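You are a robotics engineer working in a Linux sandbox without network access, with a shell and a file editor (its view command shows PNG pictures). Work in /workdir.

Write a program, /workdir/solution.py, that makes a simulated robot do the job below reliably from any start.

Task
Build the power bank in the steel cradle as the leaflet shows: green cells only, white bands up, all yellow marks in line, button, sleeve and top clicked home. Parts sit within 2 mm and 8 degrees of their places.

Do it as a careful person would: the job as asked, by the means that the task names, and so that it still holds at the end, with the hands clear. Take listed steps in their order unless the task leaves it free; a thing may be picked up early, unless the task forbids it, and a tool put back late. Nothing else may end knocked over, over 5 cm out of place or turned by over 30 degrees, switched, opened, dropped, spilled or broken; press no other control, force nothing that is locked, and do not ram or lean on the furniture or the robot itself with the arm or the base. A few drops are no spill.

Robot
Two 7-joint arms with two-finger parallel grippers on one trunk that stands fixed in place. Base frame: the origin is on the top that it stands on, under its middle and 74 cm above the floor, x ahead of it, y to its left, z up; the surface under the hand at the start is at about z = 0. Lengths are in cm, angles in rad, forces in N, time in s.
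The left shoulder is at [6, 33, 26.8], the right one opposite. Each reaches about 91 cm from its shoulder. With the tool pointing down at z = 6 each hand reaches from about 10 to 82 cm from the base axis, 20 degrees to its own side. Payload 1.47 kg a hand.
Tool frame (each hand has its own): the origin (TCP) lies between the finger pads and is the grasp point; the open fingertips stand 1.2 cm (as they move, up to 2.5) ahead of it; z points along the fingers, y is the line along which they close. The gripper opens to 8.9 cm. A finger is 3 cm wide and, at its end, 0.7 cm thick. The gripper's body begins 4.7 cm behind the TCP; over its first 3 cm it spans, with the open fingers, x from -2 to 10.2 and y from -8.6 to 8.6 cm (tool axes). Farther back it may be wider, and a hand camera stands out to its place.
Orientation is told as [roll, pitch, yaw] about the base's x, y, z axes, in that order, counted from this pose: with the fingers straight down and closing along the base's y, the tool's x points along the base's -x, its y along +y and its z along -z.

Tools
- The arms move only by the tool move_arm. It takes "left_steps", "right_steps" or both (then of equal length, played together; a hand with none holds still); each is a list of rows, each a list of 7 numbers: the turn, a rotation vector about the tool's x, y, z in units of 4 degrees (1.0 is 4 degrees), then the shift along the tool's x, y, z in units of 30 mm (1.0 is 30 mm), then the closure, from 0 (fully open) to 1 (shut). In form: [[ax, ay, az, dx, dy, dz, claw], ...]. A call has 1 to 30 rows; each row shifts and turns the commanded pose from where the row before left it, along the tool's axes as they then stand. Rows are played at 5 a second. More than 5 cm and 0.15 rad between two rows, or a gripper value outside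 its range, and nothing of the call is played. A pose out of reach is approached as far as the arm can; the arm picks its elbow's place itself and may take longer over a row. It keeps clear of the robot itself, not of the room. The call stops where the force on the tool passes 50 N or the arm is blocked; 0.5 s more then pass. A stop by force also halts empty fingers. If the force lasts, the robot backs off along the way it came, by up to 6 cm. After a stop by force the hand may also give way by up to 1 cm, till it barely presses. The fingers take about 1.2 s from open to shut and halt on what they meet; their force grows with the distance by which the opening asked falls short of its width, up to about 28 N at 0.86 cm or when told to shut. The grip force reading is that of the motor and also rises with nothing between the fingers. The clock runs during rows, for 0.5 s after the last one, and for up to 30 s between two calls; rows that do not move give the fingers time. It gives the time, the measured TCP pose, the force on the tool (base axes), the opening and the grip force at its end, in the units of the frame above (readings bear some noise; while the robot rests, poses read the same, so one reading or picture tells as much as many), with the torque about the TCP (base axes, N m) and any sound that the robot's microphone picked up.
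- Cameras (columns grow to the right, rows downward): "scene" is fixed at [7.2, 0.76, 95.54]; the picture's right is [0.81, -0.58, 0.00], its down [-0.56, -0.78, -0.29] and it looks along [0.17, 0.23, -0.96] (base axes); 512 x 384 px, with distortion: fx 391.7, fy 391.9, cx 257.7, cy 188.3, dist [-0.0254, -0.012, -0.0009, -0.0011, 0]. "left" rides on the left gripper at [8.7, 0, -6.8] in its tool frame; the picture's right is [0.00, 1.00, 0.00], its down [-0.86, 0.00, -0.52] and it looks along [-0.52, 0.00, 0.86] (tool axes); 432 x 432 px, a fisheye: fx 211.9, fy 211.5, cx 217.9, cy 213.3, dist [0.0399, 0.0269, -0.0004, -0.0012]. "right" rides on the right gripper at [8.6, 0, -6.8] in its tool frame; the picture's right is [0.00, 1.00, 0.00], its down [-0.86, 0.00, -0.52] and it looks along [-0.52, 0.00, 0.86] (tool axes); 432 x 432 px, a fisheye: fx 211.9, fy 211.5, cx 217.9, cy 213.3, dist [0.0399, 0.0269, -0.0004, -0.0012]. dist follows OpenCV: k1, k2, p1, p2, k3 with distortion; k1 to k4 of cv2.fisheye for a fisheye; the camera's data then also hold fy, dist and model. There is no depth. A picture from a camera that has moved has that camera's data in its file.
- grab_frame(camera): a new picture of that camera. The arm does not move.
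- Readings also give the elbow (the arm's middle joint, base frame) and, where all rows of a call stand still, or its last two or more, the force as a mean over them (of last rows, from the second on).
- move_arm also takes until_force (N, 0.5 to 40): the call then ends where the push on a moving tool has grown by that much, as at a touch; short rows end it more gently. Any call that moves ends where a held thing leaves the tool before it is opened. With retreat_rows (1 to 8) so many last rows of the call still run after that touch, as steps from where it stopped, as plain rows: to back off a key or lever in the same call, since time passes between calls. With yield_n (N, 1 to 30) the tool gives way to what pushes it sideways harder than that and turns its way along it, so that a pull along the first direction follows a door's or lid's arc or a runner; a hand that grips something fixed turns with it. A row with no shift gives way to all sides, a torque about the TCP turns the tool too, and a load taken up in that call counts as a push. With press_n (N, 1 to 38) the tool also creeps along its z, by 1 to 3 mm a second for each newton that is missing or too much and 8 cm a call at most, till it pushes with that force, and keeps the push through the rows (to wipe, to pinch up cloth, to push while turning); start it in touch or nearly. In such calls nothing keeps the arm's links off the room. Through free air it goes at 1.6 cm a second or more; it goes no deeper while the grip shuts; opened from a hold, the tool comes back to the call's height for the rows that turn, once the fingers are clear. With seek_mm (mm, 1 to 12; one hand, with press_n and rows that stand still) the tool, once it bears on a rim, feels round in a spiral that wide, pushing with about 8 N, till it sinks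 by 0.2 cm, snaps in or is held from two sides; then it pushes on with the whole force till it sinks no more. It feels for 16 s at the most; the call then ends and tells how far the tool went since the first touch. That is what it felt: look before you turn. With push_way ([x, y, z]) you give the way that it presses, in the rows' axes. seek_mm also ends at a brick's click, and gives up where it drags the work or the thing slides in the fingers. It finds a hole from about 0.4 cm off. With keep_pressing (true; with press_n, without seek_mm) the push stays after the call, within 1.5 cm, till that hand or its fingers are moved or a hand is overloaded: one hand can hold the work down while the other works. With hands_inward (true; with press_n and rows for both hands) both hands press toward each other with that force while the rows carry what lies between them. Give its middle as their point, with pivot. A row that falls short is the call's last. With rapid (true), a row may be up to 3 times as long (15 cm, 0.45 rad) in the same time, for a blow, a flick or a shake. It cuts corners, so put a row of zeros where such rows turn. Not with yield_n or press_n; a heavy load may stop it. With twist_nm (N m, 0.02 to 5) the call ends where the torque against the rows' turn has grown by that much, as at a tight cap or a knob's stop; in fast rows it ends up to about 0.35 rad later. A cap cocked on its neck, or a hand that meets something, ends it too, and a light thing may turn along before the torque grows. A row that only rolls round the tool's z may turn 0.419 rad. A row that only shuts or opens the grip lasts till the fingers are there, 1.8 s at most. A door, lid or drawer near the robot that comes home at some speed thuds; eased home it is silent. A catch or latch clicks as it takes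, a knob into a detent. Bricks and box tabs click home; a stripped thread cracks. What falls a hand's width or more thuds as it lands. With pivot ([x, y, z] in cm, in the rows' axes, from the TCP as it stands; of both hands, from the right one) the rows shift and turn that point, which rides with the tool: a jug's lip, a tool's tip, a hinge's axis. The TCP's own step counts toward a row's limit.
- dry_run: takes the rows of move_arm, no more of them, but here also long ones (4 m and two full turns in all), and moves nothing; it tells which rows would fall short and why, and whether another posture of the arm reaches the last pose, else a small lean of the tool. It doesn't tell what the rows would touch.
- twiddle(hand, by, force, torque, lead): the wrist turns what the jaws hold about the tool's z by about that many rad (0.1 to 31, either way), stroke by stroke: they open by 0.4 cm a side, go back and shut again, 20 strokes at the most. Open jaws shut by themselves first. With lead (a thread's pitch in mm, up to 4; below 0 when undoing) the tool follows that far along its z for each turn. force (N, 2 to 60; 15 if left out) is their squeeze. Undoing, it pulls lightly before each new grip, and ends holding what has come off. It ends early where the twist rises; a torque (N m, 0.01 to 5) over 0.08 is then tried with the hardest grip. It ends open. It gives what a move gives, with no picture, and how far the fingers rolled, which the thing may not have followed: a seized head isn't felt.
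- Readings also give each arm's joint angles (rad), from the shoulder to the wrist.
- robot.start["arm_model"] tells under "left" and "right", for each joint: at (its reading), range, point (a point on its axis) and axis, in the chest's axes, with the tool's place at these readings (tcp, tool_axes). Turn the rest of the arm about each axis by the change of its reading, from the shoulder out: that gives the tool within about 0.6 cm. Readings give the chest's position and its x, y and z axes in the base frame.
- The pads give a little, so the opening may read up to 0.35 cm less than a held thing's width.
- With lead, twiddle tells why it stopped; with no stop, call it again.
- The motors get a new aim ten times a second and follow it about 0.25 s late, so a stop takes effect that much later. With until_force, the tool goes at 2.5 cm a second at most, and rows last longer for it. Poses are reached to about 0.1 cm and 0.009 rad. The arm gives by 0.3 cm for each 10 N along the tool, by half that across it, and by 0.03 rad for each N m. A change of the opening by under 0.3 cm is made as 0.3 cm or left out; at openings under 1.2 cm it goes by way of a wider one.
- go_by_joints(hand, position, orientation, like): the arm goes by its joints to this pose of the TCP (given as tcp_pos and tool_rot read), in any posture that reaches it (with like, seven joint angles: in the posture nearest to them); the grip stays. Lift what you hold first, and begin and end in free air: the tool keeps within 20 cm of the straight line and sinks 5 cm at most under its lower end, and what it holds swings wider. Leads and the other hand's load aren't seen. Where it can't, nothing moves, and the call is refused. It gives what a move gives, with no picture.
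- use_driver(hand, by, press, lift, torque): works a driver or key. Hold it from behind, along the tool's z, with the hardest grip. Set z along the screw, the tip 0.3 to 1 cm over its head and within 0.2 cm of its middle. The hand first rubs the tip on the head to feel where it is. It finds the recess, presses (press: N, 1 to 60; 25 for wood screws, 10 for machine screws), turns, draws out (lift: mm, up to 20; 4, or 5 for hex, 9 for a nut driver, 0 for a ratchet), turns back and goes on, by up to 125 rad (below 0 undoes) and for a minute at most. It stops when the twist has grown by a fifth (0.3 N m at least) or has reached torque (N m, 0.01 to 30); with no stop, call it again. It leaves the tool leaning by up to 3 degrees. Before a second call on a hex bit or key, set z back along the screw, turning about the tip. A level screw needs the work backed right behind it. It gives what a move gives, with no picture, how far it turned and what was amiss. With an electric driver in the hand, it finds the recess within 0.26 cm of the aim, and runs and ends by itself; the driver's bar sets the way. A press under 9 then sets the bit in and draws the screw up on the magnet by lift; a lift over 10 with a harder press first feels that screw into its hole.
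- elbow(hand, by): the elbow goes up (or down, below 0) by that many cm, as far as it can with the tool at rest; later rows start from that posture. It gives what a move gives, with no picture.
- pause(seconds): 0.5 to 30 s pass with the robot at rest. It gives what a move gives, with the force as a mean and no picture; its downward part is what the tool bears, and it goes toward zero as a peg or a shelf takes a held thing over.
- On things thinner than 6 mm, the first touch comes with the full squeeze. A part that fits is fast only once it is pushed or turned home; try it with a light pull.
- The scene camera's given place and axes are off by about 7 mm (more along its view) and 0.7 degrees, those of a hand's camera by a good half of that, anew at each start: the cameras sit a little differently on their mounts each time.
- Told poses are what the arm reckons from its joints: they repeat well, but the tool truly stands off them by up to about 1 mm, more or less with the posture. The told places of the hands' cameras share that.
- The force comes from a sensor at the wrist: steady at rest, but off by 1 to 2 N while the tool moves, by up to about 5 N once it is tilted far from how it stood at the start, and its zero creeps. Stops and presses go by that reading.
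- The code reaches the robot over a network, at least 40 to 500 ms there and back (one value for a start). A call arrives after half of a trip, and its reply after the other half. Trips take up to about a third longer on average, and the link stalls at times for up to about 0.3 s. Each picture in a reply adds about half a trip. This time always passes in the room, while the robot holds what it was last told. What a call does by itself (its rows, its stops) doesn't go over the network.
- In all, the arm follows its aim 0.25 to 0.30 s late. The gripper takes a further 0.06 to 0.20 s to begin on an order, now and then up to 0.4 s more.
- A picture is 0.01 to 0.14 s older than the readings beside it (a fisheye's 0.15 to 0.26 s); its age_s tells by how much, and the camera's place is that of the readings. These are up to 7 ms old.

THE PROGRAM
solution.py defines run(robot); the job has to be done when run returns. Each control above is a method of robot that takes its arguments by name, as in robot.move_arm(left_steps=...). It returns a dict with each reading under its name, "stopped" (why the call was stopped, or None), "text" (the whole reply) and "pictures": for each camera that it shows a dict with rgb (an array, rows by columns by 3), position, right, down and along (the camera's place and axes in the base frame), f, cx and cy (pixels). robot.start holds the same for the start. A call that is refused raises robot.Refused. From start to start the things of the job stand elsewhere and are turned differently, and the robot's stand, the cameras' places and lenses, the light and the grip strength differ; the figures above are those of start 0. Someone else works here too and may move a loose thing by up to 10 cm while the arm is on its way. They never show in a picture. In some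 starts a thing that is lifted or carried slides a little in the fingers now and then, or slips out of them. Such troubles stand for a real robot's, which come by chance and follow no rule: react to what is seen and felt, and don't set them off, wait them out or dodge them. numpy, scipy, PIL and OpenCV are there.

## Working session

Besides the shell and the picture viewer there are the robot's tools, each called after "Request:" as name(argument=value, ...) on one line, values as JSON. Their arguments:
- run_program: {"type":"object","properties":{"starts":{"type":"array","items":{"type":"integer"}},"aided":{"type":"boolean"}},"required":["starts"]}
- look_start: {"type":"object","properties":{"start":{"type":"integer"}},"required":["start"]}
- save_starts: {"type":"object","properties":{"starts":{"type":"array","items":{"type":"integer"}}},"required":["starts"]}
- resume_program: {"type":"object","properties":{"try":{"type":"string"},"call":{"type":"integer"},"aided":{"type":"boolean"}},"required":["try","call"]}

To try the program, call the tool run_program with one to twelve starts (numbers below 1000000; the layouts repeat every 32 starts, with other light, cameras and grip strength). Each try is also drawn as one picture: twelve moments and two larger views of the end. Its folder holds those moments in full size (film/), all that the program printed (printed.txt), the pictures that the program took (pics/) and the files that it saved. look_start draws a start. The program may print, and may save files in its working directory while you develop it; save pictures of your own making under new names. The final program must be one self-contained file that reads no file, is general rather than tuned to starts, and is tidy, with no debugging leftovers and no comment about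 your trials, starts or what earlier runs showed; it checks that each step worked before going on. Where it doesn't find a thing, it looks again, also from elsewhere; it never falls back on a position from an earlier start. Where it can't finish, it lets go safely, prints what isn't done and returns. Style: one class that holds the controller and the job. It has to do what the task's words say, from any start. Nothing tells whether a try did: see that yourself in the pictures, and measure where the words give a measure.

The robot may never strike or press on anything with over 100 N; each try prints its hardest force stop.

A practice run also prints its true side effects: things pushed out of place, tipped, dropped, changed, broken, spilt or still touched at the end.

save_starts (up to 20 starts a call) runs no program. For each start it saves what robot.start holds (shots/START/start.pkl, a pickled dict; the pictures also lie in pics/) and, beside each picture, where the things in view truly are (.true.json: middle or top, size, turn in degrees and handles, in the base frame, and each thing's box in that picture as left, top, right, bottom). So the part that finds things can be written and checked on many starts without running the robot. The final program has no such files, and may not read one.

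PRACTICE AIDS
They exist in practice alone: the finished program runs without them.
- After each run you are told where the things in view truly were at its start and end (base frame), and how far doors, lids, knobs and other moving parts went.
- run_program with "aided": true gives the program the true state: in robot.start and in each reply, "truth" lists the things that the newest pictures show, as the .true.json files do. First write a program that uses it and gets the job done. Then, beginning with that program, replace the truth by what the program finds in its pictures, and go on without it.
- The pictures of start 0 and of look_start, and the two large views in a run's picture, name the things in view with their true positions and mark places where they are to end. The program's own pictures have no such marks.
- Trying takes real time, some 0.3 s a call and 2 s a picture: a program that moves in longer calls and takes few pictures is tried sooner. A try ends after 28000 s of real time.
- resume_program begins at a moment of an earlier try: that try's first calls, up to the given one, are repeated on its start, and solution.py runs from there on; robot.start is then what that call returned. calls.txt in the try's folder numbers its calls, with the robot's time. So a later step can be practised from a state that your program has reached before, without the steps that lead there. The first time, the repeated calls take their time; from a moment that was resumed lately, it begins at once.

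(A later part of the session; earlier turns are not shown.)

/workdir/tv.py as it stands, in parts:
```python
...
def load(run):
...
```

```bash
cd /workdir && python3 chk.py 041 && python3 - <<'E'
import json,glob,numpy as np
d='runs/041_start5061'
out=[]
for f in sorted(glob.glob(d+'/pics/*.json'),key=lambda f:int(f.split('/')[-1].split('_')[0])):
    n=int(f.split('/')[-1].split('_')[0]); j=json.load(open(f))
    if n<=760 and j.get('model')=='fisheye':
        R=np.array([j['right'],j['down'],j['along']]).T; p=np.array(j['position']); Rt=R@np.array([[0,1,0],[-.86,0,-.52],[-.52,0,.86]]); t=p-Rt@[8.7,0,-6.8]
        out.append('%d%s(%.0f,%.0f,%.1f|%.0f)'%(n,f.split('_')[-1][0],*t,np.degrees(np.arccos(np.clip(-Rt[2,2],-1,1)))))
print(' '.join(out))
E
```

```text
0l(37,39,34.0|0) 0r(46,8,26.5|0) 8l(33,34,15.0|0) 15l(23,14,15.0|0) 20l(25,37,14.9|0) 25l(19,17,15.0|0) 30l(45,30,14.9|0) 36l(36,45,10.9|0) 41l(36,45,6.9|0) 45l(36,45,3.9|0) 50l(36,45,3.9|0) 59l(42,43,14.9|0) 64l(34,40,15.0|0) 68l(43,26,15.0|0) 73l(27,36,15.0|0) 78l(43,36,14.9|0) 83l(36,43,10.9|0) 87l(36,43,7.0|0) 91l(36,43,3.9|0) 95l(36,43,3.9|0) 105l(33,27,12.9|0) 110l(33,27,6.8|0) 125l(33,27,12.9|0) 130l(32,27,6.8|0) 149l(37,46,10.9|0) 154l(33,11,14.9|0) 157l(41,19,14.9|0) 161l(41,35,14.9|0) 164l(38,39,21.0|0) 167l(30,39,21.0|0) 171l(30,31,15.0|0) 176l(37,46,10.9|0) 179l(37,46,7.0|0) 183l(37,46,3.8|0) 187l(37,46,3.9|0) 194l(32,27,12.9|0) 199l(32,27,6.8|0) 209l(32,27,11.1|0) 213l(42,23,11.7|0) 216l(42,23,10.3|0) 220l(42,23,7.6|0) 224l(42,23,7.7|0) 230l(33,26,16.7|0) 235l(33,26,13.5|0) 242l(33,26,15.3|0) 247l(31,14,11.7|0) 250l(31,14,10.3|0) 253l(31,14,7.8|0) 257l(31,14,7.7|0) 264l(31,26,17.6|0) 268l(31,26,13.4|0) 275l(31,26,15.3|0) 280l(35,14,11.7|0) 283l(35,14,10.3|0) 286l(35,14,7.7|0) 290l(35,14,7.7|0) 297l(33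,28,17.5|0) 301l(33,28,13.4|0) 308l(33,28,15.3|0) 314l(48,6,11.7|0) 317l(48,6,10.2|0) 320l(48,6,7.7|0) 324l(48,6,7.8|0) 331l(31,28,17.6|0) 336l(31,28,13.4|0) 343l(31,28,15.3|0) 347l(41,37,11.0|0) 351l(41,37,4.4|0) 354l(41,37,2.6|0) 358l(41,37,2.6|0) 364l(32,27,12.4|0) 368l(32,27,11.4|0) 377l(32,27,14.2|0) 381l(15,8,14.9|0) 390l(3,15,11.5|19) 393l(4,15,5.5|19) 396l(3,15,3.0|19) 400l(3,15,3.0|19) 414l(40,38,11.6|19) 418l(29,40,15.0|0) 422l(40,39,11.3|0) 425l(40,39,5.2|0) 429l(40,39,3.2|0) 433l(40,39,3.2|0) 439l(33,28,13.9|0) 443l(33,28,13.0|0) 451l(33,28,15.8|0) 456l(30,39,11.4|0) 459l(30,39,4.9|0) 462l(30,40,2.8|0) 466l(30,39,2.8|0) 473l(30,27,14.3|0) 477l(31,27,13.0|0) 489l(30,27,15.9|0) 499l(21,37,10.9|0) 502l(21,37,8.7|0) 505l(21,37,5.6|0) 510l(21,37,5.7|0) 523l(20,11,15.0|0) 528l(13,9,15.0|0) 533l(29,34,21.0|0) 536l(20,45,15.0|0) 540l(21,11,14.9|0) 549l(12,18,15.0|0) 558l(11,-12,15.0|0) 562l(13,3,20.9|0) 567l(20,45,15.0|0) 572l(19,-4,15.0|0) 576l(14,11,15.0|0) 587l(-5,12,15.0|0) 594l(37,3,14.9|0) 599l(20,45,14.9|0) 604l(13,11,15.0|0) 610l(19,45,14.9|0) 614l(19,12,15.0|0) 617l(13,3,21.0|0) 620l(19,-4,15.0|0) 625l(20,45,14.9|0) 631l(37,35,14.9|0) 642l(-5,12,15.0|0) 652l(20,45,14.9|0) 657l(14,11,15.0|0) 661l(32,27,21.0|0) 664l(40,27,20.9|0) 667l(40,11,15.0|0) 671l(24,15,14.9|0) 676l(32,43,15.0|0) 681l(20,45,15.0|0) 686l(16,11,15.0|0) 697l(-7,45,15.0|0) 706l(40,12,15.0|0) 710l(16,-4,15.0|0) 719l(-8,12,15.0|0) 723l(-8,17,15.0|0) 735l(23,42,14.9|0) 743l(-7,47,15.0|0) 750l(19,4,14.9|0) 754l(13,11,14.9|0) 757l(19,4,15.0|0)
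```

View /workdir/runs/041_start5061/film.png

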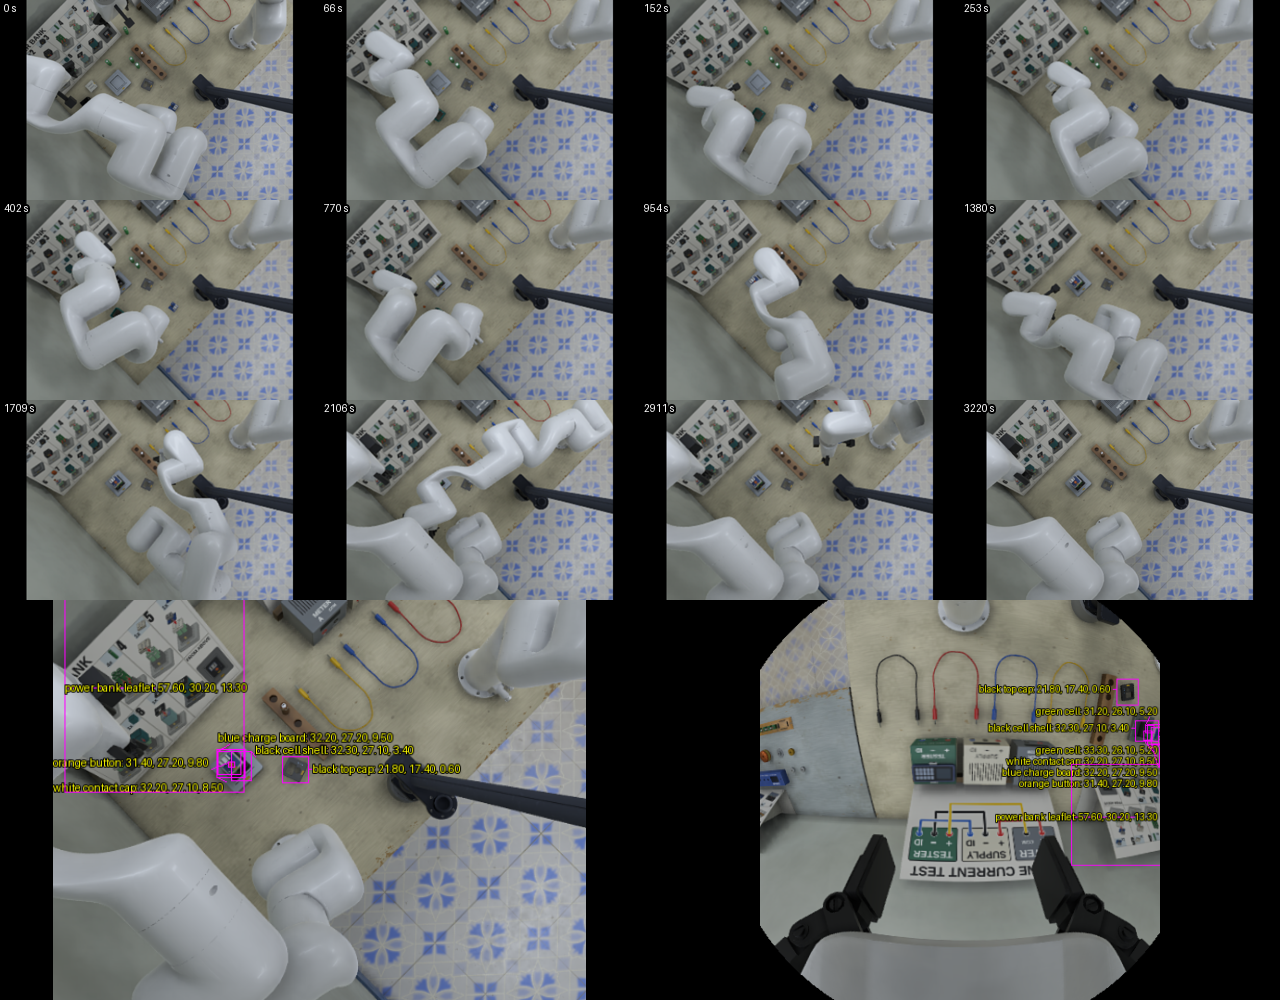

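```bash
cd /workdir && python3 - <<'E'
import re
L=[l.split() for l in open('runs/041_start5061/calls.txt')]
g=[i for i,l in enumerate(L) if l[-1]=='grab_frame']
import glob,json,numpy as np
F=sorted((f for f in glob.glob('runs/041_start5061/pics/*.json') if '000_' not in f and 'scene' not in f),key=lambda f:int(f.split('/')[-1].split('_')[0]))
k=[i for i,f in enumerate(F) if '/510_' in f][0]
print(len(F),len(g)); print(' | '.join(' '.join(l) for l in L[g[k-4]:g[k+1]+1]))
for f in F[k-4:k+2]:
    j=json.load(open(f)); print(f[-14:],np.round(j['position'],1),np.round(j['right'],2))
E
ls runs/041_start5061/film
```

```text
258 258
439 867.6 s grab_frame | 440 872.6 s move_arm | 441 877.7 s go_by_joints | 442 879.4 s go_by_joints | 443 880.8 s go_by_joints | 444 882.2 s go_by_joints | 445 883.7 s go_by_joints | 446 884.9 s go_by_joints | 447 886.2 s go_by_joints | 448 887.3 s pause | 449 887.5 s grab_frame | 450 890.4 s move_arm | 451 891.5 s pause | 452 891.7 s grab_frame | 453 896.5 s move_arm | 454 897.6 s pause | 455 897.8 s grab_frame | 456 900.6 s move_arm | 457 902.3 s move_arm | 458 903.5 s pause | 459 903.6 s grab_frame | 460 907.4 s move_arm | 461 915.8 s go_by_joints | 462 917.2 s go_by_joints | 463 917.9 s go_by_joints | 464 920.6 s pause | 465 922.7 s move_arm | 466 925.6 s go_by_joints | 467 927.2 s go_by_joints | 468 928.8 s go_by_joints | 469 930.2 s go_by_joints | 470 931.7 s go_by_joints | 471 932.9 s pause | 472 933.0 s grab_frame
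/489_left.json [39.  27.1 22.9] [-0.01 -1.   -0.  ]
/499_left.json [29.6 39.  17.7] [ 0.18 -0.98  0.  ]
/502_left.json [29.5 38.9 15.5] [ 0.18 -0.98  0.  ]
/505_left.json [29.5 38.9 12.5] [ 0.18 -0.98 -0.  ]
/510_left.json [29.6 39.  12.6] [ 0.17 -0.99  0.01]
/523_left.json [20.4 19.4 21.8] [ 1. -0.  0.]
00_0s.png
01_66s.png
02_152s.png
03_253s.png
04_402s.png
05_770s.png
06_954s.png
07_1380s.png
08_1709s.png
09_2106s.png
10_2911s.png
11_3220s.png
```

View /workdir/v/chk0.png

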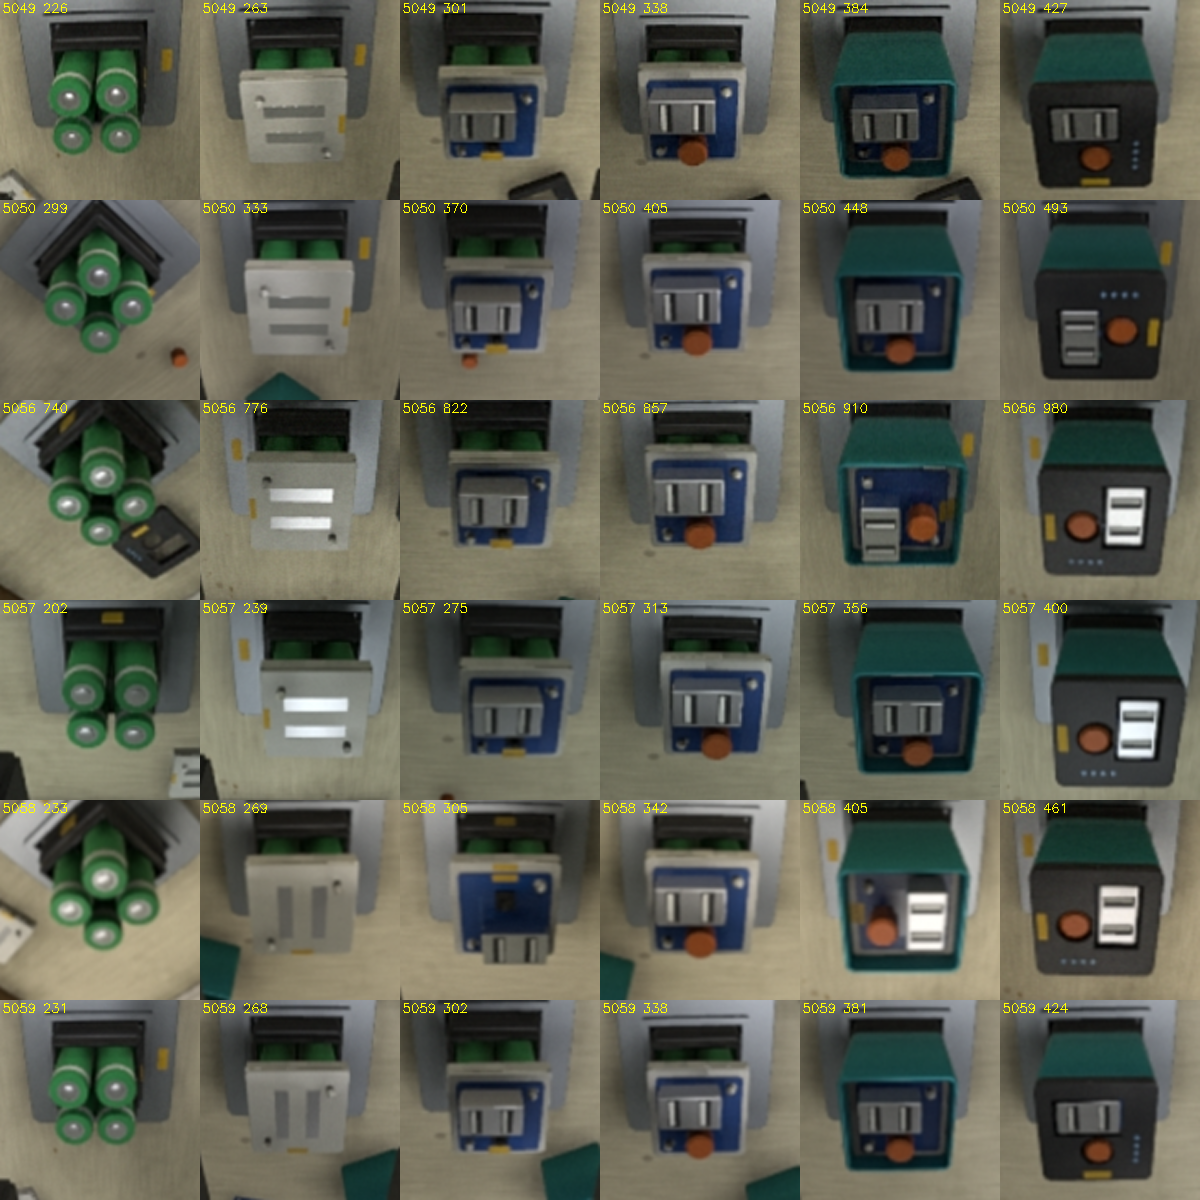

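View /workdir/v/chk1.png

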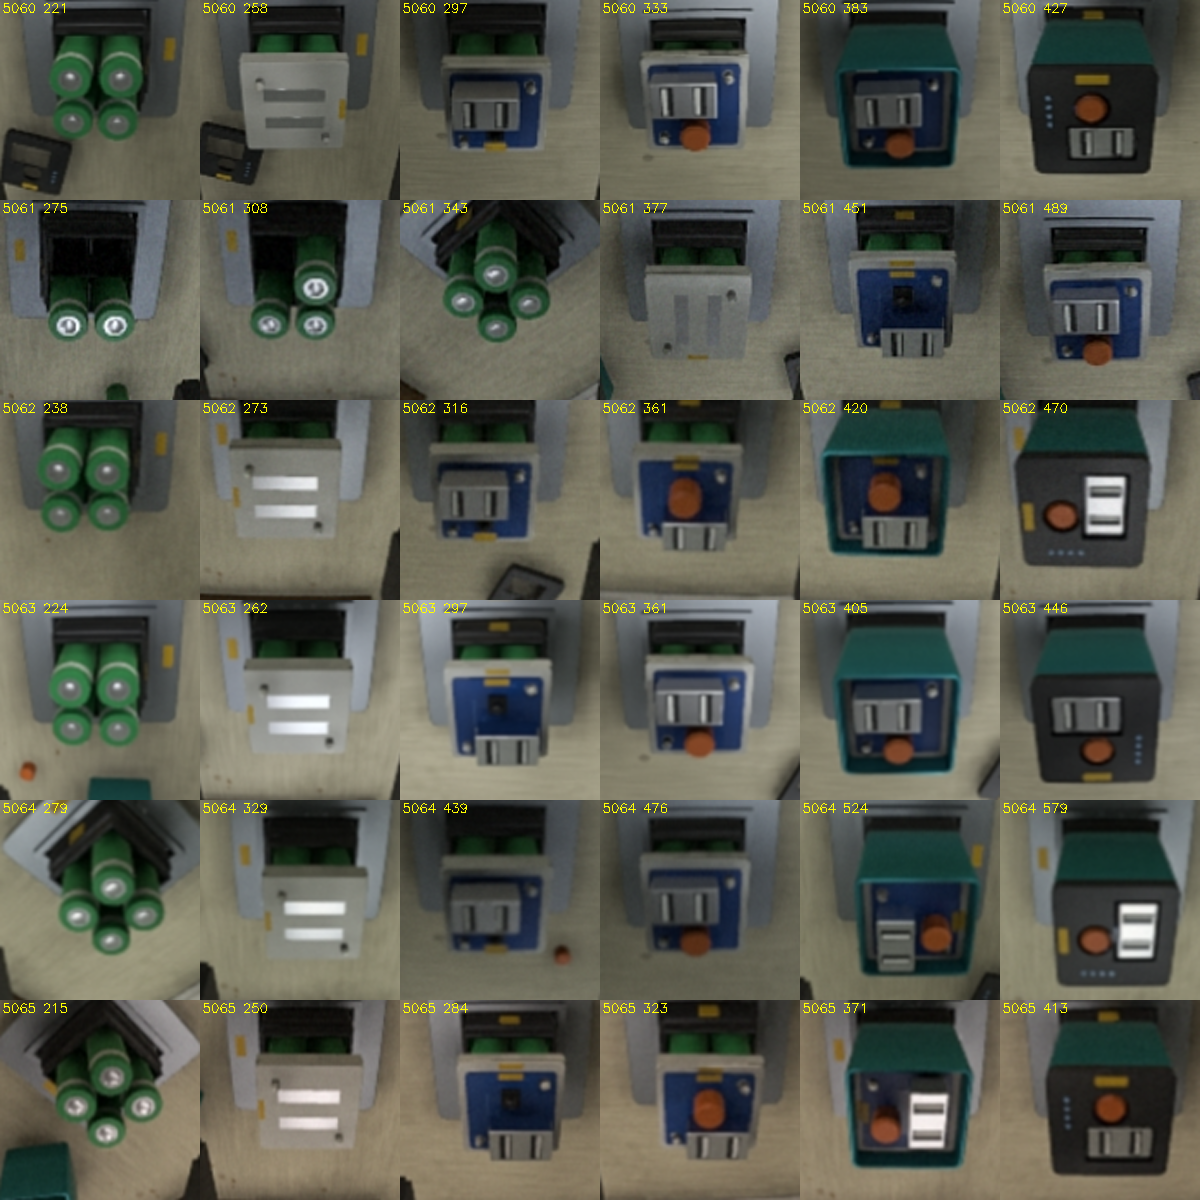

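```bash
cd /workdir && cmp solution.py runs/041_sol.py && cat > solution.py <<'E'
def run(robot):
    for k, v in robot.start.items():
        if k.startswith("left") or k in ("text", "stopped"):
            print(k, str(v)[:300])
E
```

```text
(no output)
```

Request:
resume_program(try="041_start5061", call=463)

```text
start 5061: the program ran to its end; ended at 918 s after 0 calls; force stops 0; side effects: pb sleeve on the floor; picture: runs/042_start5061/film.png
truly, at the start (base frame, cm): black cell shell middle [35.7, 44.7, 1.8], turned 85.0 degrees; green cell middle [31.3, 14.4, 3.3], turned 26.0 degrees; green cell middle [47.8, 6.3, 3.3], turned 100.0 degrees; green cell middle [35.2, 14.4, 3.3], turned 15.0 degrees; green cell middle [42.3, 23.4, 3.3], turned 102.0 degrees; white contact cap middle [40.7, 37.6, 0.8], turned -1.0 degrees; blue charge board middle [5.0, 16.1, 0.8], turned 100.0 degrees; orange button middle [28.9, 40.0, 0.6], turned -111.0 degrees; teal sleeve middle [21.1, 37.5, 2.7], turned 100.0 degrees; black top cap middle [21.8, 17.4, 0.6], turned -71.0 degrees; rusty cell middle [33.4, 9.0, 3.8], turned -90.0 degrees; yellow test plug middle [34.1, 2.6, 0.6], turned -90.0 degrees; wooden cell stand middle [29.1, 9.0, 1.1], turned -90.0 degrees; power bank leaflet middle [57.6, 30.2, 13.3], turned -88.0 degrees; bench meter middle [46.1, -13.5, 4.0], turned -90.0 degrees; yellow test plug middle [34.1, -8.6, 0.6], turned -90.0 degrees
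truly, at the end (base frame, cm): black cell shell middle [32.3, 27.1, 3.4], turned -90.0 degrees; green cell middle [31.2, 26.1, 5.2], turned 53.0 degrees; green cell middle [31.2, 28.1, 5.2], turned 156.0 degrees; green cell middle [33.3, 28.1, 5.2], turned 46.0 degrees; green cell middle [33.3, 26.1, 5.2], turned 110.0 degrees; white contact cap middle [32.2, 27.1, 8.5], turned -89.0 degrees; blue charge board middle [32.2, 27.2, 9.5], turned -89.0 degrees; orange button middle [31.4, 27.2, 9.8], turned 101.0 degrees; teal sleeve middle [-21.2, 14.9, -19.2], turned -94.0 degrees; black top cap middle [21.8, 17.4, 0.6], turned -71.0 degrees; wooden cell stand middle [29.1, 9.0, 1.1], turned -90.0 degrees; rusty cell middle [33.4, 9.0, 3.8], turned -90.0 degrees; steel cradle middle [32.2, 27.1, 1.2], turned -90.0 degrees; short yellow lead middle [23.5, -3.0, 0.3]; yellow test plug middle [34.1, 2.6, 0.6], turned -90.0 degrees; yellow test plug middle [34.1, -8.6, 0.6], turned -90.0 degrees
stopped stopped (left hand): the held thing left the tool; the commanded pose is now the measured one
text t: 917.9
left_tcp_pos: [15.15, 17.33, 22.57]
left_tool_rot: [0.408, 0.244, 1.505]
left_ft_force: [0.0, 0.8, 0.9]
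left_wrist_torque: [-0.1, -0.07, 0.05]
left_opening: 1.15
left_grip_force: 1.3
left_joint angles: [2.402, 0.576, -2.22, 2.553, -2.499, -1.489, 1.22]
left_elbow: [-1.0, 20.9, 53.1]
right_t
left_tcp_pos [15.15, 17.33, 22.57]
left_tool_rot [0.408, 0.244, 1.505]
left_ft_force [0.0, 0.8, 0.9]
left_wrist_torque [-0.1, -0.07, 0.05]
left_opening 1.15
left_grip_force 1.3
left_joint angles [2.402, 0.576, -2.22, 2.553, -2.499, -1.489, 1.22]
left_elbow [-1.0, 20.9, 53.1]
```

```bash
cd /workdir && cp runs/041_sol.py solution.py && ls runs | tail -2
```

```text
041_start5065
042_start5061
```

```bash
cd /workdir && cmp solution.py runs/041_sol.py && cmp solution.py runs/041_start5065/solution.py && echo same && python3 -c "import solution" && awk 'length>110' solution.py | wc -l && sed -n 1,20p solution.py && tail -5 solution.py && grep -n "print(\|open(\|pickle\|truth\|trial\|debug\|TODO" solution.py; python3 - <<'E'
import ast,re
s=open('/workdir/solution.py').read(); t=ast.parse(s)
print([n.name for n in ast.walk(t) if isinstance(n,ast.FunctionDef) and len(re.findall(r'\b'+n.name+r'\b',s))<2])
E
grep -h "slipped" runs/041_start*/printed.txt | sort | uniq -c
```

```text
same
0
"""Builds the power bank in the steel cradle, going by the hand cameras, force and sound.

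Wire models of the cradle and the parts are fitted to the pictures, which also corrects the
cameras' mounts. Each part is taken, measured in the fingers, lowered in by touch, clicked home
where it has to be, and looked at again. A part that was moved or dropped is searched for, on the
table and on the build, and one that lies badly is first turned upright or brought to a free spot.
Lengths are in cm.
"""
import itertools
from contextlib import suppress
from types import SimpleNamespace as Record

import cv2
import numpy as np
from scipy.ndimage import gaussian_filter, maximum_filter
from scipy.spatial.transform import Rotation

UP = np.array([0.0, 0.0, 1.0])
TOOL_DOWN = np.diag([-1.0, 1.0, -1.0])
FULL_OPENING = 8.88
        self.look()


def run(robot):
    PowerBankBuilder(robot).build()
1842:                print(f"Setback: {setback}.")
1883:            print("The power bank is built.")
1886:            print(f"Gave up: {setback}. Not done: {', '.join(step.kind.name for step in left)}.")
['__init__']
      3 Setback: the cell slipped out of the fingers.
      1 Setback: the shell slipped out of the fingers.
      1 Setback: the sleeve slipped out of the fingers.
```

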